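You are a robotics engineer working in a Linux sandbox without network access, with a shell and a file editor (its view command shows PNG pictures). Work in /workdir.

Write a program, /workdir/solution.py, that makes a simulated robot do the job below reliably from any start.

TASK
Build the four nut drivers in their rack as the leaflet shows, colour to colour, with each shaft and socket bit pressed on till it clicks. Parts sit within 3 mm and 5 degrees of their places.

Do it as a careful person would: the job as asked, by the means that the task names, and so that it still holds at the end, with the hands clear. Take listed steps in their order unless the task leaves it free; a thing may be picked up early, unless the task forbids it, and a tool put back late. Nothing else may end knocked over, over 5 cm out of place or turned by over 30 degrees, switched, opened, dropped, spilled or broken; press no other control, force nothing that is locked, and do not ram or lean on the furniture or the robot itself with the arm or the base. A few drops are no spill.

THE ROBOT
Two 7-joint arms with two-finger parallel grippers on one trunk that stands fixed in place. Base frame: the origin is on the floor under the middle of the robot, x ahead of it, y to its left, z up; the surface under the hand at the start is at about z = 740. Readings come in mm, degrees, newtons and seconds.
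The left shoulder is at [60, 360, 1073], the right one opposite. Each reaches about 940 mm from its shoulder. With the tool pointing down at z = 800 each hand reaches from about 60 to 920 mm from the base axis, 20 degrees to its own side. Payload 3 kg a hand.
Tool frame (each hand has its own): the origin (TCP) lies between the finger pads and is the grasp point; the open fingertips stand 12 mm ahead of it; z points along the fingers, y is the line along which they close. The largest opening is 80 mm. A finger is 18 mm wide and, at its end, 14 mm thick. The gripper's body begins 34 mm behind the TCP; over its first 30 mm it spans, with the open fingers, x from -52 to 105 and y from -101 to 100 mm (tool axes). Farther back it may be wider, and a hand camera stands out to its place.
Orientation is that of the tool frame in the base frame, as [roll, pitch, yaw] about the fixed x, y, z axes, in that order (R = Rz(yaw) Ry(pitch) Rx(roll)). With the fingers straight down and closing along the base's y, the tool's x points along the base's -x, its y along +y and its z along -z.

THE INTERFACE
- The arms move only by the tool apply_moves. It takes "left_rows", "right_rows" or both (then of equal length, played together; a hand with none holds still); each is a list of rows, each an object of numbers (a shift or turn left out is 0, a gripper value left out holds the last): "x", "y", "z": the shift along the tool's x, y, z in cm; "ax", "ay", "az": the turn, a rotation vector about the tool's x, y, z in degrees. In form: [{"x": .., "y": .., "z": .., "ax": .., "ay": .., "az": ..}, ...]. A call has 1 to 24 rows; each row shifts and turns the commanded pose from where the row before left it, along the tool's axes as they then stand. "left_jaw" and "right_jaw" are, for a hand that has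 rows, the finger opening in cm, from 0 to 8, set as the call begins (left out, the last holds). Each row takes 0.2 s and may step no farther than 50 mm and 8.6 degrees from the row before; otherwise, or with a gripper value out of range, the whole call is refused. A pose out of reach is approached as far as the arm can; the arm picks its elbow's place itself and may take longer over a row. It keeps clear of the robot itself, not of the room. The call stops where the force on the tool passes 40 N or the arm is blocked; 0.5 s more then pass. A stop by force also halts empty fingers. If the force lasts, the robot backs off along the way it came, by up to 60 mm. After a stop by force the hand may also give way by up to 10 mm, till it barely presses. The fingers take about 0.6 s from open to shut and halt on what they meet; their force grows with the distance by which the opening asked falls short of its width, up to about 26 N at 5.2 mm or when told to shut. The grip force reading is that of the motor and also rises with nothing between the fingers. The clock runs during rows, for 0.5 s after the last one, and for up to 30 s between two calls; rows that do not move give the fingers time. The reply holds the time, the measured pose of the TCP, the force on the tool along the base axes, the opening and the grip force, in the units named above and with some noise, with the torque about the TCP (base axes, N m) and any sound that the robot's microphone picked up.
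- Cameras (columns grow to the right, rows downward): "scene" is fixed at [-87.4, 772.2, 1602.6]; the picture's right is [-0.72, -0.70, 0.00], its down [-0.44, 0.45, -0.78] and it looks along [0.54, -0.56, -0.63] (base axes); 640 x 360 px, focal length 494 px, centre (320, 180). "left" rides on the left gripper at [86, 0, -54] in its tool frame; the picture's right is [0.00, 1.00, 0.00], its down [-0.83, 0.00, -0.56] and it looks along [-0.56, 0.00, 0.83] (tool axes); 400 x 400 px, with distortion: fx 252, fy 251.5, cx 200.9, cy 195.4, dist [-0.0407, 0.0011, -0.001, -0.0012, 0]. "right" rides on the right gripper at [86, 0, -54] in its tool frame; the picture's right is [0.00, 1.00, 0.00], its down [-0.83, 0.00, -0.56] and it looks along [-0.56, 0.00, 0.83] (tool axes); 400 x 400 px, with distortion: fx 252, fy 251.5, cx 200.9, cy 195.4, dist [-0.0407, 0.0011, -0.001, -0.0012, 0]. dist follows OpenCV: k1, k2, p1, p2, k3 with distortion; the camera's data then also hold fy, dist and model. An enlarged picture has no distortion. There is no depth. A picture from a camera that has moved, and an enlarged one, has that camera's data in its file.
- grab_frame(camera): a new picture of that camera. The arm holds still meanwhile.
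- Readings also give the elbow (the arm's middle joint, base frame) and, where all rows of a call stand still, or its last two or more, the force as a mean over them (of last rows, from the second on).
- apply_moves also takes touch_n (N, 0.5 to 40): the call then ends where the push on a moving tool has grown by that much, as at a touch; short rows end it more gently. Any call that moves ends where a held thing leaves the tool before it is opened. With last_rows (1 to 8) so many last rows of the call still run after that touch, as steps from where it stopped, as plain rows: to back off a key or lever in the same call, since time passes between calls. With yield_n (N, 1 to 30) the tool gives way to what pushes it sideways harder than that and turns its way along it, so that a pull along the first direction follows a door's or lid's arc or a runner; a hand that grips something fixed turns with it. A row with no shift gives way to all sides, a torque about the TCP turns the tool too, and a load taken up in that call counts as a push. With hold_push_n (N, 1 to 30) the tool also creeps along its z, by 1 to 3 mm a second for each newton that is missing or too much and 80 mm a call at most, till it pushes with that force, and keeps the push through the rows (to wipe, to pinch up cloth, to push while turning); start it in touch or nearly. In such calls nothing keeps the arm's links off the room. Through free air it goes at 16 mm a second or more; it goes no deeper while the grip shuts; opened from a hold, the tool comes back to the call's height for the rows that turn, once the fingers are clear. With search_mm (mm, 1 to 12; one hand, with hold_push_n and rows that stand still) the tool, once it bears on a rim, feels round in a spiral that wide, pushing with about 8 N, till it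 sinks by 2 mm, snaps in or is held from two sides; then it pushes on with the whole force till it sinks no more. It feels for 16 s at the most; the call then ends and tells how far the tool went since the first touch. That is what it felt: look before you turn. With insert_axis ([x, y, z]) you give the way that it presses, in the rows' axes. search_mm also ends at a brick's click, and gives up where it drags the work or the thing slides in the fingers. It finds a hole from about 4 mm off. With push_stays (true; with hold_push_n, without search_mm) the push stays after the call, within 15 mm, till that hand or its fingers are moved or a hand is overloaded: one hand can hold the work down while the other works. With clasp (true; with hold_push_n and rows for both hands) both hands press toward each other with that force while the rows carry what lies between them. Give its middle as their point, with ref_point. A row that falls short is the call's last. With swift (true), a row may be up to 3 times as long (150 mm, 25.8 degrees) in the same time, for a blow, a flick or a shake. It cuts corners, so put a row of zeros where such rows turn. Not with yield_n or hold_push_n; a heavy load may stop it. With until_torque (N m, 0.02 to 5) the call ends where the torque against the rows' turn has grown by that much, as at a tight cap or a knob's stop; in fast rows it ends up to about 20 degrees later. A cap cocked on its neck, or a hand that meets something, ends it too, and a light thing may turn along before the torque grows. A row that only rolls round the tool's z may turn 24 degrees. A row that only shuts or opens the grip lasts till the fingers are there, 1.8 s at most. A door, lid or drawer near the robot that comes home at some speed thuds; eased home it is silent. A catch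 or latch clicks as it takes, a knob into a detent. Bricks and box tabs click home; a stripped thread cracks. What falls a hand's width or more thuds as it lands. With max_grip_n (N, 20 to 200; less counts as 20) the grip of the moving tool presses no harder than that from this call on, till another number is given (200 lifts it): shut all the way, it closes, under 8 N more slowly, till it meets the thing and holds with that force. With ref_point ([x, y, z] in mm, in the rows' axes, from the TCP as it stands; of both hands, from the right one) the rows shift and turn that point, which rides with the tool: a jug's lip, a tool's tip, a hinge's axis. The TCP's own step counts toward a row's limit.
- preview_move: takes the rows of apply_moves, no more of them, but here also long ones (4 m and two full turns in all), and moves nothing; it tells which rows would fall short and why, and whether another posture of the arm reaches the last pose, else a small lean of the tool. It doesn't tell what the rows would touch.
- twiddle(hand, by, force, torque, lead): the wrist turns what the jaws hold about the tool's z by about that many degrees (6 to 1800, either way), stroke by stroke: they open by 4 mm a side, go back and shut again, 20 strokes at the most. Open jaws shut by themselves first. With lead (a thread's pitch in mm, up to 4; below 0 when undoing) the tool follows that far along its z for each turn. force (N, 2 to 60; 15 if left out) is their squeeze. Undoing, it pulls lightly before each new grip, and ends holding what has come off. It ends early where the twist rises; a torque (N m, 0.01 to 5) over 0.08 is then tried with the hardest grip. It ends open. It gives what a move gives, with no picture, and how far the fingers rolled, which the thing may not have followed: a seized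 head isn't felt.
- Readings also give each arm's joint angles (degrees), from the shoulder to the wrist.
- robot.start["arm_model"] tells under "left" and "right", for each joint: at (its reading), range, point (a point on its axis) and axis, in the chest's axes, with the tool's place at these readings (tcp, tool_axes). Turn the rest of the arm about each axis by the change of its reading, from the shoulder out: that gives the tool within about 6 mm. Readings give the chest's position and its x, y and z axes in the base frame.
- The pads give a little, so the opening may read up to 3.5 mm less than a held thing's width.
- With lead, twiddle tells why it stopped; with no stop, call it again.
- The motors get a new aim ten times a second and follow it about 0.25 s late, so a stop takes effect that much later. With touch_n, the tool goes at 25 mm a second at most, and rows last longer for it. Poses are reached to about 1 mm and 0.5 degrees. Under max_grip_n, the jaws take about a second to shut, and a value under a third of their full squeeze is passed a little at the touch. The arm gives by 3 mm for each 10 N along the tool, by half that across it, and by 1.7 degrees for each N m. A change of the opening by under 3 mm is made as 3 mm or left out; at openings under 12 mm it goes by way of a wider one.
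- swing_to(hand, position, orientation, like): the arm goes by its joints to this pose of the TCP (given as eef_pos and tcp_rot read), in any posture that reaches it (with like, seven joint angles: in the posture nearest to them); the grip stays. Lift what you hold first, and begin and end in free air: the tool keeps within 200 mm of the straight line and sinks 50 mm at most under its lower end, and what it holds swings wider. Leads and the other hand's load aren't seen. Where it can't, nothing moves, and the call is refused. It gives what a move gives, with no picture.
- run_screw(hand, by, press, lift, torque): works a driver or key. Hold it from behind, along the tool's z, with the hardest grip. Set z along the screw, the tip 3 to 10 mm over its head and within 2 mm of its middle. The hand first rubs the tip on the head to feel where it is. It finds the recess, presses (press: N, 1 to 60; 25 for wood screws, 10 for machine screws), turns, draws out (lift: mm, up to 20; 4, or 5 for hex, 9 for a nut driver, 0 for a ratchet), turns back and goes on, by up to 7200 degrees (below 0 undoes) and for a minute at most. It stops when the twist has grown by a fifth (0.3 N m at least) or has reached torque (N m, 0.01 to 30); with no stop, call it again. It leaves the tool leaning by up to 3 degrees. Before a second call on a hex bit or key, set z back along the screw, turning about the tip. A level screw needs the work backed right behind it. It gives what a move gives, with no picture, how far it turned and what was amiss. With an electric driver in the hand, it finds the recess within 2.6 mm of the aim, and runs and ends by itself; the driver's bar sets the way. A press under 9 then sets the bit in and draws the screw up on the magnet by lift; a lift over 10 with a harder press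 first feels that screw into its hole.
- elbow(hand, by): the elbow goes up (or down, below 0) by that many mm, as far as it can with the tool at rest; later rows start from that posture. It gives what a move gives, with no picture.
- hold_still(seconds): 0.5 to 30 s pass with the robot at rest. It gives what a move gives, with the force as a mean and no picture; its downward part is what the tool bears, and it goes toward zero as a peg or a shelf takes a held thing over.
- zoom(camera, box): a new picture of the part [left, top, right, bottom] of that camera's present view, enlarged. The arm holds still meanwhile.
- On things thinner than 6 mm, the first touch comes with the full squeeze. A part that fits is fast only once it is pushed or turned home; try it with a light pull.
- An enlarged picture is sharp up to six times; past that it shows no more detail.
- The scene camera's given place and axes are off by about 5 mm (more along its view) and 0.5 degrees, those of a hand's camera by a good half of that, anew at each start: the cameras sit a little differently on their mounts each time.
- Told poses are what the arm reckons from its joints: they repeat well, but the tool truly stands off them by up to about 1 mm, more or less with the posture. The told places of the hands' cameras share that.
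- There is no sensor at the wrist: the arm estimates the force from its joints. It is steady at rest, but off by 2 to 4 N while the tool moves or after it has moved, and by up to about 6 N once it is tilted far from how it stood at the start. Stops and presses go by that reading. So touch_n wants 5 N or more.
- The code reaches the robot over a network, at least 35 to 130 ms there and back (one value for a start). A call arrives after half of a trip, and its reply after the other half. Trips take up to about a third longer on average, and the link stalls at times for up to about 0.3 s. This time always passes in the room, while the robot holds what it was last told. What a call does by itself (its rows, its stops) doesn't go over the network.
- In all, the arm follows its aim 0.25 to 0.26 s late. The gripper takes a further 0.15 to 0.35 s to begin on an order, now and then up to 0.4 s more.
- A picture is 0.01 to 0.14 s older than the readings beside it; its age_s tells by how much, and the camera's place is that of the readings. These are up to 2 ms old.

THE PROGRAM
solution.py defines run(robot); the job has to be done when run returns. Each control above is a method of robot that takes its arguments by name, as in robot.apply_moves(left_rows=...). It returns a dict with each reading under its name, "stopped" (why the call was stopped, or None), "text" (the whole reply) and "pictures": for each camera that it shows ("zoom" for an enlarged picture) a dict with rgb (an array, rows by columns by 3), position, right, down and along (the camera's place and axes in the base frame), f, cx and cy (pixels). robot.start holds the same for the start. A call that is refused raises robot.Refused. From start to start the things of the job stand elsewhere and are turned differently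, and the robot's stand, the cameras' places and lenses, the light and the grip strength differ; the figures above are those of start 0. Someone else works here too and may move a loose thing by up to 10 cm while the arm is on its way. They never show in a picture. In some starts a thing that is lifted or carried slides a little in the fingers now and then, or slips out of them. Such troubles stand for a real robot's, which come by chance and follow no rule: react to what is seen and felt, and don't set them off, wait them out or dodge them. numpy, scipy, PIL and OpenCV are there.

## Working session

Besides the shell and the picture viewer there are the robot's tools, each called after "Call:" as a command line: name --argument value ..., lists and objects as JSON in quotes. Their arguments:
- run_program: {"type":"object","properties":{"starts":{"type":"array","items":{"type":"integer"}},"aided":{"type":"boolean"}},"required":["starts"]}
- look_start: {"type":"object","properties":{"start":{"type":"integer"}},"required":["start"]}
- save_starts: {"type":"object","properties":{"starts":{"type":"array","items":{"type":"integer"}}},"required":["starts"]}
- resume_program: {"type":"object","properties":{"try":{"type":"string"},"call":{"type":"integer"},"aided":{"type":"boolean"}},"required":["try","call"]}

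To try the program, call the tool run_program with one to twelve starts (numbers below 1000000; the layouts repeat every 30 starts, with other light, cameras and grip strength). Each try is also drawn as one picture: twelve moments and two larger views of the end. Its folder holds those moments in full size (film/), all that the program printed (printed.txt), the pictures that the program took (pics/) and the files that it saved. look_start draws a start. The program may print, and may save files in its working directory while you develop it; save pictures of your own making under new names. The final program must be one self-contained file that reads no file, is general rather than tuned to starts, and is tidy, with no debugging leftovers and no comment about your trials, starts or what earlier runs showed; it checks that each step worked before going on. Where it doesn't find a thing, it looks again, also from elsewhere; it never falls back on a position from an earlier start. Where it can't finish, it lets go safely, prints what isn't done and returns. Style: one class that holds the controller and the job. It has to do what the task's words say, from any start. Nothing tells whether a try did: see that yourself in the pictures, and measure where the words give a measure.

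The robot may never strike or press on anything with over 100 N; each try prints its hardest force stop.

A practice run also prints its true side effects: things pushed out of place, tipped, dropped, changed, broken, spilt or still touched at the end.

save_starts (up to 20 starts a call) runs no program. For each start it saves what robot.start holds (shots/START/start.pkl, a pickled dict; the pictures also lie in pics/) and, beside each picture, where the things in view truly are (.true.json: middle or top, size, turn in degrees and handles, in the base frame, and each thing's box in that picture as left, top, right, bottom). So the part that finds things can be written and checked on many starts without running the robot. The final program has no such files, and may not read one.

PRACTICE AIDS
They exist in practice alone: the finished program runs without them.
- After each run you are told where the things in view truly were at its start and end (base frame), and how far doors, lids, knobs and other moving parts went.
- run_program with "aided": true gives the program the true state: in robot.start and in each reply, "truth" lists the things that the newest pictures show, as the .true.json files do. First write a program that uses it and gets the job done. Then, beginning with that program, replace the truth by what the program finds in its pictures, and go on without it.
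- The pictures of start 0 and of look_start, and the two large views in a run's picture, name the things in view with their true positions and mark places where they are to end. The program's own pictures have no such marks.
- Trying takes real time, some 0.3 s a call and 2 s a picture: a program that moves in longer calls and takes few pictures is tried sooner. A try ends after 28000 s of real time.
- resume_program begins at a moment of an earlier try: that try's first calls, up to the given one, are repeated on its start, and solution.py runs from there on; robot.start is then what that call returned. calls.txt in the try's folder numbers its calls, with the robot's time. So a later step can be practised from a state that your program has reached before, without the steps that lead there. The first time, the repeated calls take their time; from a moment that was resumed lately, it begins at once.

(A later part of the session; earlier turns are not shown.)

```bash
cd /workdir; cat src/g_job.py
```

```text
    # ------------------------------------------------------------ taking a part and laying it down

    @staticmethod
    def grasps(part, direct):
        """Ways to grip a resting part, in groups: rotations, their merits, how far the tool may stay back from the
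        part's axis, the height gripped, the width there, and the width that the fingers have to straddle.

        A direct grip leads on to the part's place: it is at the top, or leaves the top free for the other hand."""
        size, axis, thick = SIZES[part.kind], part.pose[1][:, 2], thickness(part)
        if abs(axis[2]) > .6:
            R = frame(-np.sign(axis[2]) * axis, EY) @ turn(EZ, range(0, 360, 15))
            yield R, 0, 0, size.top_grip if axis[2] > 0 else size.length - size.top_grip - 3, thick, thick
        if abs(axis[2]) < .8:
            down = unit(axis * axis[2] - EZ)
            roll, pitch = grid((-20, -10, 0, 10, 20), (0, -10, -20) if direct else range(-36, 37, 12))
            slack = 8.9 + (0 if direct else 5 * abs(np.tan(np.radians(pitch))))
            ways = [(0, size.side_grip)]
            if not direct:
                ways = list(itertools.product((-30, -15, 0, 15, 30, 150, 165, 180, 195, 210), size.length / 2 + np.array([0, -6, 6])))
                ways += [(skew, size.length / 2) for skew in (75, 90, 105, 255, 270, 285) if size.length < 60]
            for skew, height in ways:
                R = frame(down, np.cross(axis, down)) @ turn(EX, roll) @ turn(EZ, skew) @ turn(EY, pitch)
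                cosine, sine, _ = abs(turn(EZ, skew)[0])
                merit = -(abs(roll) + abs(pitch)) / 8 - 12 * sine * cosine - sine - abs(height - size.length / 2) / 6 * (not direct)
                yield R, merit, slack, height, size.length if sine > .9 else thick, 25 * sine + thick * cosine

    def plan(self, part, direct, finished=False):
        """The best grasp of a resting part that a hand can make without touching anything else, or None."""
        ground, things, options = self.ground(), self.things([part], finished), []
        for R, merit, slack, height, width, span in self.grasps(part, direct):
            for gap, liking in ((6, 0), (4, -1.5), (2.5, -4)):
                opening = span + 2 * gap
                tips = np.concatenate([gripper_boxes(opening)[:2], gripper_boxes(width)[:2]])
                centred = np.tile(to_world(part.pose, height * EZ), (len(R), 1)), R
                # The fingertips go as far past the part's axis as the ground lets them.
                back = np.minimum(np.full(len(R), 2.), slack)
                for _ in range(25):
                    low = clearance(solids(backed(centred, back[:, None]), tips), ground, 2) < 1.35
                    back += .5 * low
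                    if not (low & (back < slack)).any():
                        break
                poses = backed(centred, back[:, None])
                swept = solids(poses, gripper_boxes(opening) - [HOVER * EZ, 0 * EZ])
                gaps = np.minimum(clearance(swept, things, 12), clearance(swept[:, 2:], ground, 12))
                worth = merit + liking + 5 * np.log(np.maximum(gaps, .1) / 12) - back / 3 - angle(R[..., 2], -EZ) / 12
                options += [(worth[k], poses[0][k], R[k], opening, height, width) for k in np.flatnonzero((gaps > 2) & (back <= slack))]
        if not options:
            return None
        worth, p, R, *details = map(np.array, zip(*options))
        best, upright = None, part.pose[1][2, 2] > .8
        for hand in SIDE:
            merit = worth - np.linalg.norm(p - self.chain[hand].points[0], axis=1) / 150
            if direct:
                merit += self.docking(hand if upright else OTHER[hand], part)[1]
            for by in (0, HOVER):
                merit = self.ease(hand, backed((p, R), by), merit, np.concatenate([ground, things, self.parked(OTHER[hand])]), 200)
            k = merit.argmax()
            if merit[k] > (best.merit if best else -np.inf):
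                opening, height, width = (values[k] for values in details)
                best = SimpleNamespace(merit=merit[k], hand=hand, grip=compose(inverse((p[k], R[k])), part.pose),
                                       opening=opening, height=height, width=width)
        return best

    def pick(self, part, direct):
        """Grips a part and lifts it; returns the hand."""
        for _ in range(3):
            plan = self.plan(part, direct)
            if not plan:
                raise Setback('no hand gets at it')
            hand, before = plan.hand, middle(part)
            self.log('plan', part, hand, direct, plan.merit, compose(part.pose, inverse(plan.grip)), plan.opening, plan.height, plan.grip[0])
            self.park(OTHER[hand])
            self.travel(hand, backed(compose(part.pose, inverse(plan.grip)), HOVER))
            self.jaws(hand, plan.opening)
            self.confirm(part, hand)
            if np.linalg.norm(middle(part) - before) < 4:
                break
        grasp = compose(part.pose, inverse(plan.grip))
        self.settle(hand, backed(grasp, 20 + SIZES[part.kind].length - plan.height if part.pose[1][2, 2] > .8 else 24))
        self.reach_for(hand, grasp)
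        self.grip(hand, part, plan.height, plan.width)
        self.draw_back(hand, HOVER)
        return hand

    def confirm(self, part, hand):
        """Makes sure that a part still rests where it is thought to."""
        if not self.refit(part, self.close_up(hand, ends(part), 20), 12):
            part.state = 'unseen'
            raise Setback('it is not where it was')

    def reach_for(self, hand, grasp):
        """The last stretch to a grasp, ending at any touch."""
        for _ in range(2):
            if not self.drive(hand, grasp, step=3, touch_n=8) or np.linalg.norm(self.pose(hand)[0] - grasp[0]) < 1.5:
                return
            self.say(hand, 'touched')
            self.draw_back(hand, 6)
        raise Setback('the fingers met something')

    def grip(self, hand, part, height, width):
        """Shuts the fingers on a part, which they centre and square up."""
        self.jaws(hand, 0)
        self.say(hand, 'grip')
        if not width - 4 < self.width(hand) < width + 1.5:
            self.jaws(hand, width + 10)
            if part.state == 'loose':
                part.state = 'unseen'
            raise Setback('the fingers missed it')
        pose = self.pose(hand)
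        axis = unit(part.pose[1][:, 2] @ pose[1] * (EY if width > thickness(part) else EX + EZ))
        base = to_local(pose, to_world(part.pose, height * EZ)) * (1, 0, 1) - height * axis
        self.held[hand], part.state = SimpleNamespace(part=part, grip=(base, frame(axis, EY + EZ))), 'held'

    def release(self, hand):
        """Lets go of what a hand holds, and draws the hand back."""
        hold, self.held[hand] = self.held[hand], None
        self.jaws(hand, self.width(hand) + 10)
        self.draw_back(hand, HOVER)
        return hold.part

    def put_down(self, hand):
        """Lays a held part on a free spot of the board, from where it can be taken directly even when all else is built."""
        part, grip = self.held[hand].part, self.held[hand].grip
        axis, length = grip[1][:, 2], SIZES[part.kind].length
        x, y, heading = grid(range(-100, -19, 16), range(-290, 291, 20), (0, 30, -30, 90, -90))
        spots, spin = to_world(self.board, np.column_stack([x, y, 0 * x]).astype(float)), self.board[1] @ turn(EZ, heading)
        standing = abs(axis[2]) > .9
        R = spin @ (DOWN if standing else frame(EX, -EZ) @ frame(axis, EZ).T)
        poses = spots + EZ * (length if standing else thickness(part)) / 2 - R @ to_world(grip, length / 2 * EZ), R
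        again = spots + 15 * EZ - spin[..., 0] * (length / 2 - SIZES[part.kind].side_grip), spin @ DOWN
        gaps = np.minimum(clearance(self.hand_solids(hand, poses, 50), self.things(), 20),
                          clearance(solids(again, gripper_boxes(40)), self.things([part], True), 20))
        merit = np.where(gaps > 4, gaps / 2 - abs(heading) / 30 - np.hypot(x + 50, y) / 60, -np.inf)
        self.park(OTHER[hand])
        room = np.concatenate([self.ground(), self.things()])
        fetch = np.max([self.ease(h, again, merit, room, 200) + self.docking(h if standing and axis[2] < 0 else OTHER[h], part)[1]
                        for h in SIDE], 0)
        merit = self.ease(hand, poses, np.maximum(fetch, merit - 100), self.room(hand), 200)
        pose = shifted(self.travel(hand, *best_of(shifted(poses, 30 * EZ), merit)), -30 * EZ)
        self.log('put down', pose, merit.max())
        self.move(hand, shifted(pose, 6 * EZ), step=8)
        self.drive(hand, shifted(pose, -2 * EZ), step=1, touch_n=6)
        self.say(hand, 'down')
        lying = compose((np.array([*self.pose(hand)[0][:2], pose[0][2]]), pose[1]), grip)
        part.pose, part.state = lying, 'loose'
        self.release(hand)
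        self.confirm(part, hand)

    # ------------------------------------------------------------ from hand to hand

    def meeting(self, giver, opening):
        """The best poses for a hand to hold out its part to the other one."""
        part, grip = self.held[giver].part, self.held[giver].grip
        x, y, z, heading, pitch = grid((-130, -80, -30), (-120, -60, 0, 60, 120), (150, 190, 230, 270, 310), (90, 70, 50), (88, 75, 60))
        poses = to_world(self.board, np.column_stack([x, y, z])), turn(EZ, -SIDE[giver] * heading) @ turn(EY, -pitch) @ DOWN
        room, merits = np.concatenate([self.ground(), self.things()]), []
        for side in (1, -1):
            takes = compose(compose(poses, grip), (SIZES[part.kind].top_grip * EZ, frame(-EZ, side * np.cross(EZ, grip[1][1]))))
            gaps = np.minimum(clearance(self.hand_solids(giver, poses), room),
                              clearance(solids(takes, gripper_boxes(opening)), room))
            merit = -z / 30 - np.hypot(x + 50, y / 1.5) / 40 - angle(takes[1][..., 2], -EZ) / 15 + gaps / 10
            merit = self.ease(giver, poses, np.where(gaps > 25, merit, -np.inf), room, 300)
            merits.append(self.ease(OTHER[giver], takes, merit, room, 100))
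        self.log('meeting', best_of(poses, np.max(merits, 0))[:1], np.max(merits))
        return best_of(poses, np.max(merits, 0))

    def look_at_offer(self, giver):
        """Places a held part by both cameras, as the other hand has to reckon with it."""
        pose, hold = self.pose(giver), self.held[giver]
        part = hold.part
        views = [self.close_up(hand, ends(part), 18) for hand in (giver, OTHER[giver])]
        views[1].doubt = 1.5
        part.pose = shifted(part.pose, slide(part, views[1], 10)[0])
        part.doubt = pose[1], (2, .6, 2), (.5, 4, .5)
        fit([part], views)
        self.log('offered', part, compose(inverse(pose), part.pose)[0] - hold.grip[0], compose(inverse(pose), part.pose)[1][:, 2], [v.fitted_eye - v.eye for v in views])
        if (part.match[1] or 0) < .4:
            raise Setback('it does not show between the fingers')
        hold.grip = compose(inverse(pose), part.pose)
        part.pose = shifted(part.pose, views[1].eye - views[1].fitted_eye)

    def hand_over(self, giver):
        """Passes a part to the other hand, which takes it by its top; returns that hand."""
        taker, hold = OTHER[giver], self.held[giver]
        part, size = hold.part, SIZES[hold.part.kind]
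        opening = thickness(part) + 13
        self.park(taker)
        self.travel(giver, *self.meeting(giver, opening))
        pose = self.pose(giver)
        part.pose = compose(pose, hold.grip)

        def grasp(side):
            axis = part.pose[1][:, 2]
            return to_world(part.pose, size.top_grip * EZ), frame(-axis, side * np.cross(axis, pose[1][:, 1]))

        side = max((1, -1), key=lambda side: postures(self.chain[taker], some(grasp(side), None))[1][0])
        self.jaws(taker, opening)
        self.travel(taker, backed(grasp(side), HOVER + size.length - size.top_grip))
        self.look_at_offer(giver)
        self.settle(taker, backed(grasp(side), 16 + size.length - size.top_grip))
        self.reach_for(taker, grasp(side))
        self.grip(taker, part, size.top_grip, thickness(part))
        self.release(giver)
        return taker

    # ------------------------------------------------------------ putting a part in

    def docking(self, hand, part):
        """The best way to turn a hand that puts a part in from above, and its merit."""
        heading, stack = np.arange(-180, 180, 15), [self.parts[kind, part.colour] for kind in KINDS]
        poses = np.tile(self.seat(part) + SIZES[part.kind].top_grip * EZ, (len(heading), 1)), turn(EZ, heading) @ DOWN
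        gaps = clearance(solids(poses, gripper_boxes(thickness(part) + 12)), self.things(stack), 12)
        merit = np.where(gaps > 3, gaps / 2 - abs(heading + 45 * SIDE[hand]) / 15, -np.inf)
        for height in (0, SIZES[part.kind].depth + 25):
            merit = self.ease(hand, shifted(poses, height * EZ), merit, self.ground())
        return poses[1][merit.argmax()], merit.max()

    def target(self, part):
        """What a part goes into, as a thing to fit, and the middle of its mouth in that thing's frame."""
        if part.kind == 'handle':
            mouth = np.array([0, HOLE_Y[part.colour], RACK_TOP])
            return model('rack', 'dark', self.rack, (np.eye(3), (2, 2, .2), (.05, .05, .05)), holes=[mouth[1]], pivot=mouth), mouth
        thing = model('handle' if part.kind == 'shaft' else 'driver', part.colour, self.parts['handle', part.colour].pose,
                      (np.eye(3), (2, 2, .5), (1.5, 1.5, .1)))
        return thing, thing.shape[-1, 0] * EZ

    def observe(self, hand, point):
        """Takes the other hand's camera to where it sees a point under this hand from the side; returns the hands that see it."""
        (p, R), observer = self.pose(hand), OTHER[hand]
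        column = solids((p, np.eye(3)), [((-95, -95, 20), (95, 95, 200))])
        poses = self.vantage(observer, point, (18, 26, 35, 45), (260, 300, 350),
                             lambda sight: 12 * np.minimum(abs(sight @ R[:, 1]), .85) + 4 * SIDE[hand] * sight[:, 1],
                             (36, 24, 10), np.concatenate([self.room(observer), column]))
        self.jaws(observer, 80)
        arrived = self.attempt(self.travel, observer, *poses)
        self.log('observer', self.pose(observer), 0 if arrived else np.inf)
        return [hand, observer] if arrived else [hand]

    def compare(self, part, hands):
        """Looks at a part and what it goes into, and places both; returns where the part's base belongs."""
        target, mouth = self.target(part)
        points = np.vstack([ends(part), to_world(target.pose, [mouth, mouth - (0, 0, 0 if part.kind == 'handle' else 30 if part.kind == 'shaft' else 80)])])
        views = [self.close_up(hand, points, 20) for hand in hands]
        others = [other for other in self.standing() if other.colour != part.colour]
        target.pose = shifted(target.pose, self.level_shift(target, views[0], 7, others + [part]))
        part.pose = shifted(part.pose, slide(part, views[0], 7, others + [target])[0])
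        for view in views[1:]:
            view.doubt = 2
            view.eye = view.eye - slide(target, view, 7, others + [part])[0]
            part.pose = shifted(part.pose, slide(part, view, 7, others + [target])[0])
        fit([part, target], views, others)
        self.log('compare', part, target, [v.fitted_eye - v.eye for v in views])
        if quality(target) < .35:
            raise Setback('its place does not look as it should')
        return to_world(target.pose, mouth - SIZES[part.kind].depth * EZ), target

    def insert(self, hand):
        """Puts an upright part in its place, lets go and checks that it sits."""
        hold = self.held[hand]
        part, depth = hold.part, SIZES[hold.part.kind].depth
        R, merit = self.docking(hand, part)
        seat = self.seat(part)

        def over(height):
            """The tool's pose that holds the part upright, so high over its seat."""
            axis = R @ hold.grip[1][:, 2]
            upright = turn(np.cross(axis, EZ), angle(axis, EZ)) @ R
            return seat + height * EZ - upright @ hold.grip[0], upright

        self.park(OTHER[hand])
        self.travel(hand, over(depth + 25))
        hands = self.observe(hand, seat + depth * EZ)
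        for _ in range(3):
            self.move(hand, over(depth + 10), step=8)
            pose = self.pose(hand)
            part.pose, part.doubt = compose(pose, hold.grip), (pose[1], (1.5, .4, 1.5), (.3, 1, .3))
            seat, _ = self.compare(part, hands)
            if quality(part) < .35:
                raise Setback('it does not show between the fingers')
            self.log('grip', compose(inverse(pose), part.pose)[0], hold.grip[0], compose(inverse(pose), part.pose)[1][:, 2], seat - self.seat(part))
            hold.grip = compose(inverse(pose), part.pose)
            self.settle(hand, over(depth + 2.5), .35)
            if self.press(hand, over):
                break
            self.move(hand, shifted(self.aim[hand], EZ * (over(depth + 6)[0] - self.aim[hand][0])), step=5)
        else:
            raise Setback('it does not go in')
        part.pose, part.state = (seat, np.eye(3)), 'loose'
        self.release(hand)
        self.check(part, hands)

    def press(self, hand, over):
        """Lowers a part into its place and presses it home; tells whether it got there."""
        part = self.held[hand].part
        depth, self.sounds = SIZES[part.kind].depth, ''

        def height():
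            return self.pose(hand)[0][2] - over(0)[0][2]

        touched = self.drive(hand, over(depth - 4), step=1, touch_n=6)
        touched = touched or self.drive(hand, over(-3), step=1 if part.kind == 'bit' else 2, touch_n=8)
        self.say(hand, 'touch %.1f' % height())
        if part.kind == 'handle':
            return height() < 2.5
        if not touched or (part.kind == 'shaft' and height() > depth - 8):
            return False
        if part.kind == 'bit':
            # The square hole takes the drive once in every quarter turn.
            limits, wrist = self.chain[hand].limits[6], self.joints(hand)[0, 6]
            for _ in range(5):
                if height() < 4:
                    break
                (p, R), base = self.aim[hand], to_world(self.aim[hand], self.held[hand].grip[0])
                spins = turn(EZ, np.sign(wrist - limits.mean()) * np.arange(4, 25, 4))
                self.drive(hand, *[(base + spin @ (p - base), spin @ R) for spin in spins], hold_push_n=13)
                self.say(hand, 'turn %.1f' % height())
        for force in (22, 30):
            if 'snap' in self.sounds or not -3 < height() < 12 - 8 * (part.kind == 'bit'):
                break
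            self.drive(hand, pause=6, hold_push_n=force)
            self.say(hand, 'press %.1f' % height())
        return 'snap' in self.sounds

    def check(self, part, hands):
        """Looks whether a part sits in its place."""
        part.doubt = np.eye(3), (2, 2, 3), (2, 2, .1)
        seat, target = self.compare(part, hands)
        off = part.pose[0] - seat
        self.log('check', part, off)
        if quality(part) < .4:
            part.state = 'unseen'
        elif np.linalg.norm(off[:2]) < 3 and off[2] < 2.5:
            part.state = 'seated'
            if part.kind != 'handle':
                self.parts['handle', part.colour].pose = target.pose
        if part.state != 'seated':
            raise Setback('it does not sit')

    # ------------------------------------------------------------ the job

    def holder(self):
        return next((hand for hand in SIDE if self.held[hand]), None)

    def move_aside(self, part):
        self.empty_hands()
        self.put_down(self.pick(part, False))

    def build(self, part):
        """Brings a part to its place from whatever state it is in."""
        if part.state != 'held':
            self.empty_hands()
        if part.state == 'unseen':
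            self.search(part)
        if part.state == 'loose':
            if not self.plan(part, True):
                self.move_aside(part)
            self.pick(part, True)
        hand = self.holder()
        if self.held[hand].grip[1][2, 2] > -.8:
            hand = self.hand_over(hand)
        self.insert(hand)

    def back_off(self):
        """Draws the hands away from whatever they are near, empty ones first."""
        for hand in sorted(SIDE, key=lambda hand: bool(self.held[hand])):
            if clearance(self.hand_solids(hand, self.pose(hand))[None], self.room(hand))[0] < 12:
                self.draw_back(hand, HOVER)

    def attempt(self, step, *arguments):
        """Runs a step; tells whether it worked."""
        try:
            step(*arguments)
            return True
        except Setback as why:
            self.log('SETBACK', step.__name__, why)
        if step != self.back_off:
            self.attempt(self.back_off)
        return False

    def empty_hands(self):
        if self.holder():
            self.put_down(self.holder())

    def free_bits(self):
        """Lays out afresh each bit that the finished drivers would shut in."""
        for _, colour in itertools.product(range(2), COLOURS):
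            bit = self.parts['bit', colour]
            if bit.state == 'unseen':
                self.attempt(self.search, bit)
            if bit.state == 'loose' and not self.plan(bit, True, True):
                now, later = (self.plan(bit, False, finished) for finished in (False, True))
                if now and (not later or now.merit > later.merit + 3):
                    self.attempt(self.move_aside, bit)

    def work(self):
        if not any(self.attempt(self.survey) for _ in range(3)):
            return
        for level, kind in enumerate(KINDS):
            if kind != 'bit':
                self.free_bits()
            for _, colour in itertools.product(range(3), COLOURS):
                part = self.parts[kind, colour]
                if part.state != 'seated' and all(self.parts[below, colour].state == 'seated' for below in KINDS[:level]):
                    any(self.attempt(self.build, part) for _ in range(3))
        self.attempt(self.empty_hands)
        for hand in SIDE:
            self.attempt(self.park, hand)
```

```bash
cd /workdir; cat src/e_room.py src/f_find.py dev.py x5.py
```

```text
    # ------------------------------------------------------------ the room, and ways through it

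    def ground(self):
        table = solids(ORIGIN, [((0, -1500, TABLE - 100), (2000, 1500, TABLE))])
        return np.concatenate([table, solids(self.board, [BOARD])]) if self.board else table

    def seat(self, part):
        """Where the base of a part belongs."""
        return to_world(self.rack, (0, HOLE_Y[part.colour], HOLE_FLOOR + SIZES[part.kind].base))

    def things(self, without=(), finished=False):
        """All that stands on the table, as solids; if finished, as it will stand once the handles and shafts are in."""
        found = [self.clutter]
        if self.rack:
            pegs = [((-83, y - 3, 0), (-77, y + 3, 6)) for y in PEG_Y]
            ribs = [((x, y - 15, 0), (x + 11, y + 15, 9)) for y in CRADLE_Y.values() for x in (-7, 58)]
            found += [solids(self.board, [STAND] + pegs + ribs), solids(self.rack, RACK)]
        for part in self.parts.values():
            if finished:
                found.append(solids((self.seat(part), self.rack[1]), bounds(part.shape)))
            if part.state in ('loose', 'seated') and (part.kind == 'bit' or not finished) and all(part is not other for other in without):
                found.append(solids((part.pose[0], frame(part.pose[1][:, 2], self.board[1][:, 1] / 10 + EZ)), bounds(part.shape)))
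        return np.concatenate(found)

    def hand_solids(self, hand, poses, width=None):
        """A hand and what it holds, at one pose or a stack of them."""
        sets = [solids(poses, gripper_boxes(self.width(hand) if width is None else width))]
        if self.held[hand]:
            sets.append(solids(compose(poses, self.held[hand].grip), bounds(self.held[hand].part.shape)))
        return np.concatenate(sets, -3)

    def arm_solids(self, hand):
        return np.concatenate([self.hand_solids(hand, self.pose(hand)), forearms(self.chain[hand], self.joints(hand))[0]])

    def room(self, hand):
        """Everything that a hand has to stay clear of."""
        return np.concatenate([self.ground(), self.things(), self.arm_solids(OTHER[hand])])

    def ease(self, hand, poses, merit, room, most=60):
        """The merits of poses, less what their postures lack; only the most promising are tried, the rest get -inf."""
        tried = np.argsort(-merit)[:min(most, np.isfinite(merit).sum())]
        result = np.full(len(merit), -np.inf)
        if len(tried):
            q, margin = postures(self.chain[hand], some(poses, tried))
            fine = (margin > 4) & (clearance(forearms(self.chain[hand], q), room, 10) > 3)
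            result[tried[fine]] = (merit[tried] - np.maximum(0, 25 - margin) / 4)[fine]
        return result

    def gaps(self, hand, q, room):
        """How far a hand, what it holds and its forearm stay from the room in each posture."""
        chain = self.chain[hand]
        p, R = forward(chain, q)[:2]
        return np.minimum(clearance(self.hand_solids(hand, (p, R)), room), clearance(forearms(chain, q), room) + 8)

    def exits(self, hand, pose, q, room):
        """The clear straight ways out of a pose, each as (length, pose at its end, posture there)."""
        ways = [-length * pose[1][:, 2] for length in (0, 30, 70, 120, 190)] + [length * EZ for length in (70, 190)]
        ways += [np.array([-110, 0, 120]), 120 * (EZ - pose[1][:, 2])]
        ways = np.unique(np.round(ways), axis=0)
        p = pose[0] + (ways[:, None] * np.linspace(0, 1, 12)[:, None]).reshape(-1, 3)
        q, margin = solve(self.chain[hand], (p, np.tile(pose[1], (len(p), 1, 1))), np.tile(q, (len(p), 1)), 8)
        gaps = np.where(margin > 0, self.gaps(hand, q, room), -99).reshape(-1, 12)
        return [(np.linalg.norm(way), shifted(pose, way), end) for way, gap, end in zip(ways, gaps, q[11::12])
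                if not way.any() or gap[1:].min() > min(gap[0], 5) - 1]

    def route(self, hand, goal):
        """The shortest clear way to a pose: straight out, a swing of the joints, straight in. Returns the swing's ends and postures."""
        chain, room, best = self.chain[hand], self.room(hand), (-np.inf,)
        pairs = itertools.product(self.exits(hand, self.aim[hand], self.joints(hand), room),
                                  self.exits(hand, goal, postures(chain, some(goal, None))[0], room))
        for (_, a, qa), (_, b, qb) in sorted(pairs, key=lambda pair: pair[0][0] + pair[1][0]):
            q = np.linspace(qa, qb, int(np.degrees(abs(qb - qa)).sum() / 5) + 2)
            best = max(best, (self.gaps(hand, q, room).min(), a, b, q), key=lambda way: way[0])
            if best[0] > 25:
                break
        return best[1:] if best[0] > 8 else None

    def travel(self, hand, *goals):
        """Goes to the first of the poses that has a clear way, and returns it."""
        for goal in goals:
            if not apart(self.pose(hand), goal):
                return goal
            way = self.route(hand, goal)
            if way:
                if apart(self.aim[hand], way[0]):
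                    self.move(hand, way[0])
                self.swing(hand, *way[1:])
                if apart(way[1], goal):
                    self.move(hand, goal)
                return goal
        raise Setback(f'the {hand} hand has no clear way')

    def park(self, hand):
        self.travel(hand, PARK[hand])

    def parked(self, hand):
        """A parked arm, as solids."""
        q = postures(self.chain[hand], some(PARK[hand], None))[0]
        return np.concatenate([solids(PARK[hand], gripper_boxes(80)), forearms(self.chain[hand], q)[0]])

    def vantage(self, hand, target, elevations, distances, liking, pitches=(0,), room=None):
        """The best tool poses for looking at a target; liking rates the lines of sight.

        The first elevation, distance and pitch of the tool are liked best."""
        room, mount = self.room(hand) if room is None else room, self.lens[hand].mount
        heading, elevation, distance, pitch = grid(range(0, 360, 15), elevations, distances, pitches)
        sight, R = (turn(EZ, heading) @ turn(EY, elevation))[..., 0], turn(EZ, heading) @ turn(EY, -pitch) @ DOWN
        eye = target - sight * distance[:, None]
        poses = eye - R @ mount[0], R
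        gaps = clearance(self.hand_solids(hand, poses, 80), room)
        in_sight = clearance(rods(eye, target - 25 * sight, 1), np.concatenate([self.things(), self.arm_solids(OTHER[hand])]), 12)
        merit = (liking(sight) + gaps / 10 + np.clip(in_sight, -4, 12) / 1.5 - abs(distance - distances[0]) / 25
                 - abs(elevation - elevations[0]) / 8 - abs(pitch - pitches[0]) / 8)
        return best_of(poses, self.ease(hand, poses, np.where(gaps > 18, merit, -np.inf), room, 150))

    def look_at(self, target, distance, liking=lambda sight: 6 * sight[:, 0], hand=None):
        """Takes a free hand's camera to where it sees the target from above, and returns that hand."""
        nearer = 'left' if target[1] > 0 else 'right'
        for hand in [hand] if hand else [h for h in (nearer, OTHER[nearer]) if not self.held[h]]:
            if not self.held[OTHER[hand]] and abs(self.pose(OTHER[hand])[0][1] - target[1]) < 330:
                self.park(OTHER[hand])
            poses = self.vantage(hand, target, (62, 54, 70), distance + np.array([0, 50, 110]), liking)
            if poses:
                self.travel(hand, *poses)
                self.jaws(hand, 80)
                return hand
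        raise Setback('there is no place to look from')

    # ------------------------------------------------------------ finding things

    def find_board(self):
        """Finds the board by the pattern of its handles and shafts; returns the views."""
        marks, views = [], []
        for colour in COLOURS:
            y = CRADLE_Y[colour]
            marks += [(colour, [(x, y + dy, 13) for x in (-10, 25, 60) for dy in (-8, 8)], 1),
                      (colour, [(x, y + dy, 13) for x in (-10, 60) for dy in (-22, 22)] + [(-28, y, 13), (88, y, 13)], -1),
                      (colour, [(-80, STAND_Y[colour], z) for z in (45, 60)], .4)]
        for x, y in ((600, 170), (750, 280), (450, 280)):
            views += [self.glance(self.look_at(np.array([x, y * side, TABLE]), 480, hand=hand)) for hand, side in SIDE.items()]
            self.board, merit = lay_out(marks, views, (560, 0, BOARD_TOP), (240, 280, 36))
            self.log('board', self.board, merit)
            if merit > 2:
                return views
        self.board = None
        raise Setback('the board is not to be seen')

    def place_rack(self, views, near):
        """Places the rack roughly, by its colour patches and dark holes."""
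        marks = []
        for colour, y in HOLE_Y.items():
            marks += [(colour, [(-31, y + dy, 3) for dy in (-14, 0, 14)], 1), (colour, [(-31, y + dy, 3) for dy in (-26, 26)], -1),
                      ('dark', [(0, y, RACK_TOP)], .3), ('dark', [(0, y + dy, RACK_TOP) for dy in (-22, 22)], -.3)]
        self.rack = lay_out(marks, views, near, (110, 110, 36))[0]

    def find_rack(self):
        """Looks at the rack and places it exactly, by the rims of its holes; returns a view of its surroundings."""
        for distance in (300, 390):
            hand = self.look_at(self.rack[0], distance)
            view = self.glance(hand)
            self.place_rack([view], self.rack[0])
            rack = model('rack', 'dark', self.rack, (np.eye(3), (4, 4, .1), (.05, .05, 2)), holes=list(HOLE_Y.values()))
            close = self.close_up(hand, to_world(self.rack, [(0, y, RACK_TOP) for y in rack.holes]), 25)
            rack.pose = shifted(self.rack, self.level_shift(rack, close, 8))
            fit([rack], [close], self.standing())
            self.log('rack', rack.pose, rack.match)
            if quality(rack) > .4:
                self.rack = rack.pose
                return view
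        raise Setback('the rack is not to be seen')

    @staticmethod
    def level_shift(thing, view, reach, others=()):
        """The level shift that lays a thing on its picture."""
        shift, sight = slide(thing, view, reach, others)[0], middle(thing) - view.eye
        return shift - sight * shift[2] / sight[2]

    def find_clutter(self, views):
        """Notes the leaflet behind the board, and any large coloured thing beside it, as solids."""
        lean = turn(EY, 25)
        marks = [('pale', [lean @ (0, y, 6) for y in range(-200, 201, 25)], 1), ('pale', [(-7, y, 0) for y in range(-200, 201, 25)], -1),
                 ('pale', [lean @ (0, y, z) for y in (-203, 203) for z in (10, 30, 50)], .5),
                 ('pale', [lean @ (0, y, z) for y in (-218, 218) for z in (10, 30, 50)], -.5)]
        foot, merit = lay_out(marks, views, to_world(self.board, (220, 0, TABLE - BOARD_TOP)), (100, 220, 30))
        self.log('leaflet', foot, merit)
        self.clutter = np.concatenate([solids((foot[0], foot[1] @ lean), [((-4, -218, -5), (10, 218, 305))]),
                                       solids(foot, [((60, -218, 0), (200, 218, 120))])])
        x, y = grid(range(-200, 361, 40), range(-560, 561, 40))
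        cells = to_world(self.board, np.column_stack([x, y, 0 * x])[(abs(x) > 140) | (abs(y) > 335)])
        points = cells[:, None] + np.column_stack(grid((-15, -5, 5, 15), (-15, -5, 5, 15), [10]))
        shares = [((sample(channel(view, colour), project(view, points)) > .4) & in_picture(project(view, points))).mean(1)
                  for view in views for colour in COLOURS]
        cells = cells[np.max(shares, 0) > .6]
        self.clutter = np.concatenate([self.clutter, solids((cells, np.eye(3)), [((-25, -25, -10), (25, 25, 55))])[:, 0]])

    def survey(self):
        """Finds everything on the table. Handles and shafts are looked for where the board keeps them, just before each is taken."""
        for hand in SIDE:
            self.jaws(hand, 80)
            self.move(hand, shifted(self.aim[hand], EZ * max(0, 1080 - self.aim[hand][0][2])))
        views = self.find_board()
        self.place_rack(views, to_world(self.board, (45, 0, 0)))
        self.find_clutter(views)
        pairs = []
        for hand, side in SIDE.items():
            self.park(OTHER[hand])
            self.calibrate(hand)
            self.look_at(to_world(self.board, (20, 230 * side, 0)), 330, lambda sight: -6 * sight[:, 0], hand)
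            views.append(self.glance(hand))
            places = {colour: np.array([30, y, 13]) for colour, y in CRADLE_Y.items() if y * side > 0}
            close = self.close_up(hand, to_world(self.board, list(places.values())), 60)
            for colour, place in places.items():
                handle = self.parts['handle', colour]
                handle.pose = posed(handle, to_world(self.board, place), self.board[1][:, 0])
                if self.refit(handle, close, 12):
                    handle.state = 'loose'
                    pairs.append((place, middle(handle)))
        if len(pairs) > 2:
            own, seen = (np.array(points) * (1, 1, 0) for points in zip(*pairs))
            R = Rotation.align_vectors(np.vstack([seen - seen.mean(0), EZ]), np.vstack([own - own.mean(0), EZ]))[0].as_matrix()
            self.board = seen.mean(0) - R @ own.mean(0) + BOARD_TOP * EZ, R
        for colour, y in STAND_Y.items():
            shaft = self.parts['shaft', colour]
            shaft.pose, shaft.state = (to_world(self.board, (-80, y, 3)), self.board[1]), 'loose'
        views.append(self.find_rack())
        self.find_clutter(views)
        for part in self.parts.values():
            if part.state == 'unseen':
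                self.attempt(self.search, part, views[::-1])

    def refit(self, part, view, reach):
        """Places a part that rests at a known height by one view; tells whether it is there."""
        before = part.pose
        part.pose = shifted(before, self.level_shift(part, view, reach))
        part.doubt = np.eye(3), (2, 2, .3), (.7, .7, 6)
        fit([part], [view], self.standing())
        self.log('refit', part, before)
        if quality(part) < .5:
            part.pose = before
        return quality(part) >= .5

    def standing(self):
        return [part for part in self.parts.values() if part.state in ('loose', 'seated')]

    def strays(self, view, colour):
        """The patches of a colour in a view that nothing known accounts for."""
        grown = np.array([-3, 3])[:, None]
        known = [solids(part.pose, bounds(part.shape) + grown) for part in self.standing() if part.colour == colour]
        y = HOLE_Y[colour]
        patches = solids(self.rack, [((-42, y - 21, 1), (-20, y + 21, 4)), ((-23, y - 21, 0), (-20, y + 21, RACK_TOP))])
        return blobs(view, colour, np.concatenate(known + [patches, self.clutter]))

    def search(self, part, views=()):
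        """Looks for a part in the given views, then all over the table, beginning where it was last."""
        last = self.board[0] if part.pose is None else middle(part) * (1, 1, 0) + BOARD_TOP * EZ
        places = to_world(self.board, np.column_stack(grid((-100, 130), (-330, -110, 110, 330), [0])))
        places = [last] + sorted(places, key=lambda place: np.linalg.norm(place - last))
        usual = {'handle': (26, 80), 'shaft': (12, 30), 'bit': (15, 17)}[part.kind]
        tried = []
        for source in list(views) + places:
            try:
                view = source if isinstance(source, SimpleNamespace) else self.glance(self.look_at(source, 330, lambda sight: -sight @ (source - self.rack[0]) / 30))
                ranked = []
                for blob in self.strays(view, part.colour):
                    spot = at_height(blob, BOARD_TOP + 8)
                    size = blob.size * np.linalg.norm(spot - blob.eye)
                    if 4 < size[0] < 40 and 7 < size[1] < 120 and np.linalg.norm(spot - self.board[0]) < 560:
                        ranked.append((abs(np.log(size / usual)).sum(), len(ranked), spot, blob))
                self.log('strays', part, [(r[0], r[2]) for r in ranked])
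                for _, _, spot, blob in sorted(ranked)[:3]:
                    if part.state == 'unseen' and all(np.linalg.norm(spot - old) > 15 for old in tried):
                        tried.append(spot)
                        self.identify(part.colour, blob)
            except Setback as why:
                self.log('setback', why)
            if part.state != 'unseen':
                return
        raise Setback('it is nowhere to be seen')

    def identify(self, colour, blob):
        """Looks at a patch of colour from two sides, and notes which part it is and how it lies."""
        views, seen, hand = [], [], None
        for liking in (lambda sight: 2 * sight[:, 0], lambda sight: np.minimum(angle(sight, blob.sight), 45) / 2 + sight[:, 0]):
            spot = at_height(blob, BOARD_TOP + 8)
            hand = self.look_at(spot, 190, liking, hand)
            rim = 22 + .8 * blob.size[1] * np.linalg.norm(spot - blob.eye)
            views.append(self.close_up(hand, [at_height(blob, z) for z in (TABLE, TABLE + 70)], rim))
            found = [other for other in self.strays(views[-1], colour) if other.size[0] * 250 > 4]
            if not found:
                return
            blob = min(found, key=lambda other: abs(np.log(other.size.prod() * np.sum((spot - other.eye) ** 2)
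                                                           / (blob.size.prod() * np.sum((spot - blob.eye) ** 2))))
                       + np.linalg.norm(np.cross(spot - other.eye, other.sight)) / 20)
            seen.append(blob)
        centre = crossing(np.array([b.eye for b in seen]), np.array([b.sight for b in seen]))
        planes = [np.cross(b.sight, b.along) for b in seen]
        axes = [unit(np.cross(*planes)), EZ, *turn(EZ, range(0, 180, 30)) @ unit(np.cross(planes[0], EZ))]
        guesses = []
        long = max(b.size[1] * np.linalg.norm(centre - b.eye) for b in seen)
        for kind in KINDS:
            if self.parts[kind, colour].state in ('unseen', 'loose') and (long > 28 if kind == 'handle' else long < 45):
                for axis in axes + ([-axis for axis in axes[:3]] if kind == 'handle' else []):
                    guess = model(kind, colour, None, (np.eye(3), (5, 5, 5), (20, 20, 20)))
                    guess.pose = posed(guess, centre, axis)
                    for view in views:
                        view.doubt = .8
                        guess.pose = shifted(guess.pose, slide(guess, view, 6)[0])
                    fit([guess], views)
                    guesses.append(guess)
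        if not guesses:
            return
        best = max(guesses, key=quality)
        self.log('identify', best, [(g.kind[0], round(quality(g), 2)) for g in sorted(guesses, key=quality)[-4:]], marks_at_top(best, views))
        at, axis, sure = middle(best), best.pose[1][:, 2], quality(best) > .55
        floor = BOARD_TOP if (abs(to_local(self.board, at)[:2]) < BOARD[1][:2]).all() else TABLE
        if marks_at_top(best, views) < 0:
            axis = -axis
        if abs(at[2] - floor - thickness(best) / 2) < 5 and abs(axis[2]) < .14:
            at, axis = np.array([*at[:2], floor + thickness(best) / 2]), unit(axis * (1, 1, 0))
            best.doubt = np.eye(3), (2, 2, .05), (.1, .1, 5)
        elif best.kind == 'bit' and abs(at[2] - floor - 12.5) < 5 and abs(axis[2]) > .95:
            best.pose, sure = (np.array([*at[:2], floor]), np.eye(3)), quality(best) > .35
            inverted = sum(squareness(best, view, 25) for view in views) > 0
            at, axis = to_world(best.pose, (14 if inverted else 11) * EZ), -EZ if inverted else EZ
            best.doubt = np.eye(3), (2, 2, .05), (.1, .1, .1)
        if not sure:
            return
        best.pose = posed(best, at, axis)
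        fit([best], views)
        part = self.parts[best.kind, colour]
        part.pose, part.state = posed(part, middle(best), best.pose[1][:, 2]), 'loose'
        self.log('found', part)


# ======== development harness
import warnings; warnings.simplefilter('ignore')
import pickle, json, time, sys, copy, traceback
np.set_printoptions(precision=2, suppress=True, linewidth=220)
class Tap:
    def __init__(s, robot):
        s.r = robot; s.Refused = robot.Refused; s.start = dict(robot.start); s.n = 0; s.truth = {}
        s.take(robot.start)
    def take(s, r):
        for t in r.get('truth') or (): s.truth[t['name']] = t
    def __getattr__(s, k):
        f = getattr(s.r, k)
        def g(**kw):
            s.n += 1; r = f(**kw); s.take(r)
            return r
        return g
def fmt(x):
    if isinstance(x, SimpleNamespace) and hasattr(x, 'kind'):
        return '<%s %s %s %s ax %s m %s>' % (x.colour, x.kind, getattr(x, 'state', ''), None if x.pose is None else middle(x), None if x.pose is None else x.pose[1][:, 2], [None if m is None else round(m, 2) for m in x.match])
    if isinstance(x, tuple) and len(x) == 2 and getattr(x[1], 'shape', 0) == (3, 3):
        return '(%s %s)' % (x[0], Rotation.from_matrix(x[1]).as_euler('xyz', degrees=True).round(1))
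    if isinstance(x, (list, tuple)): return '[' + ' '.join(fmt(v) for v in x) + ']'
    if isinstance(x, (float, np.floating)): return '%.2f' % x
    return str(x)
LOG = open('log.txt', 'w') if __name__ != 'vt' and 'vt.py' not in sys.argv[0] else sys.stdout
class Dev(Builder):
    def __init__(s, robot):
        super().__init__(Tap(robot)); s.nv = 0
    def view(s, hand, picture):
        v = super().view(hand, picture); v.n = s.nv; v.hand = hand; s.nv += 1
        d = dict(vars(v)); d['rgb'] = cv2.imencode('.png', v.rgb.astype(np.uint8))[1]; d['channels'] = {}
        d['world'] = s.state()
        pickle.dump(d, open('v%03d.pkl' % v.n, 'wb'))
        return v
    def state(s):
        return {k: getattr(s, k) for k in ('board', 'rack', 'clutter', 'held', 'parts', 'lens', 'aim', 'chain')} | {'now': {k: v for k, v in s.now.items() if k != 'pictures'}}
    def log(s, tag, *a):
        tr = ''
        for x in a[:1]:
            if isinstance(x, SimpleNamespace) and hasattr(x, 'kind'):
                t = s.robot.truth.get('%s %s %s' % (x.colour, 'socket' if x.kind == 'bit' else 'driver', x.kind))
                if t and x.pose is not None: tr = ' TRUE %s tilt %s err %s' % (t['centre'], t['tilt'], ends(x).mean(0) - t['centre'])
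        print('#%d v%d t%.0f %s:' % (s.robot.n, s.nv - 1, s.now['t'], tag), *[fmt(x) for x in a], tr, file=LOG, flush=True)
    def say(s, h, tag=''):
        n = s.now; s.log(tag, h, n[h + '_eef_pos'], n[h + '_tcp_rot'], 'F', n[h + '_contact_force'], 'w', n[h + '_width'], 'J', np.round(n[h + '_joint angles']).astype(int), s.sounds, (n['stopped'] or '')[:70])
    def swing(s, hand, pose, qs):
        q0, t, q = s.joints(hand)[0], s.now['t'], qs[-1]
        try: super().swing(hand, pose, qs)
        finally:
            d = np.degrees(s.joints(hand) - q)[0]; late = s.now['t'] - t - np.degrees(abs(q - q0)).max() / 40
            if abs(d).max() > 10 or s.now['stopped'] or late > 3.5: s.say(hand, '  swing (IK diff %s late %.1f)' % (d.round(), late))
    def route(s, hand, goal):
        way = super().route(hand, goal)
        if not way: s.log('no way', hand, goal); pickle.dump((s.state(), hand, goal), open('noway%d.pkl' % s.robot.n, 'wb'))
        return way
def run(robot):
    d = Dev(robot)
    try: d.work()
    except Exception: traceback.print_exc(file=LOG); traceback.print_exc()
    print(' '.join('%s%s:%s' % (c[0], k[0], p.state) for (k, c), p in d.parts.items() if p.state != 'seated'), 't', d.now['t'], 'cpu', time.process_time())
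```

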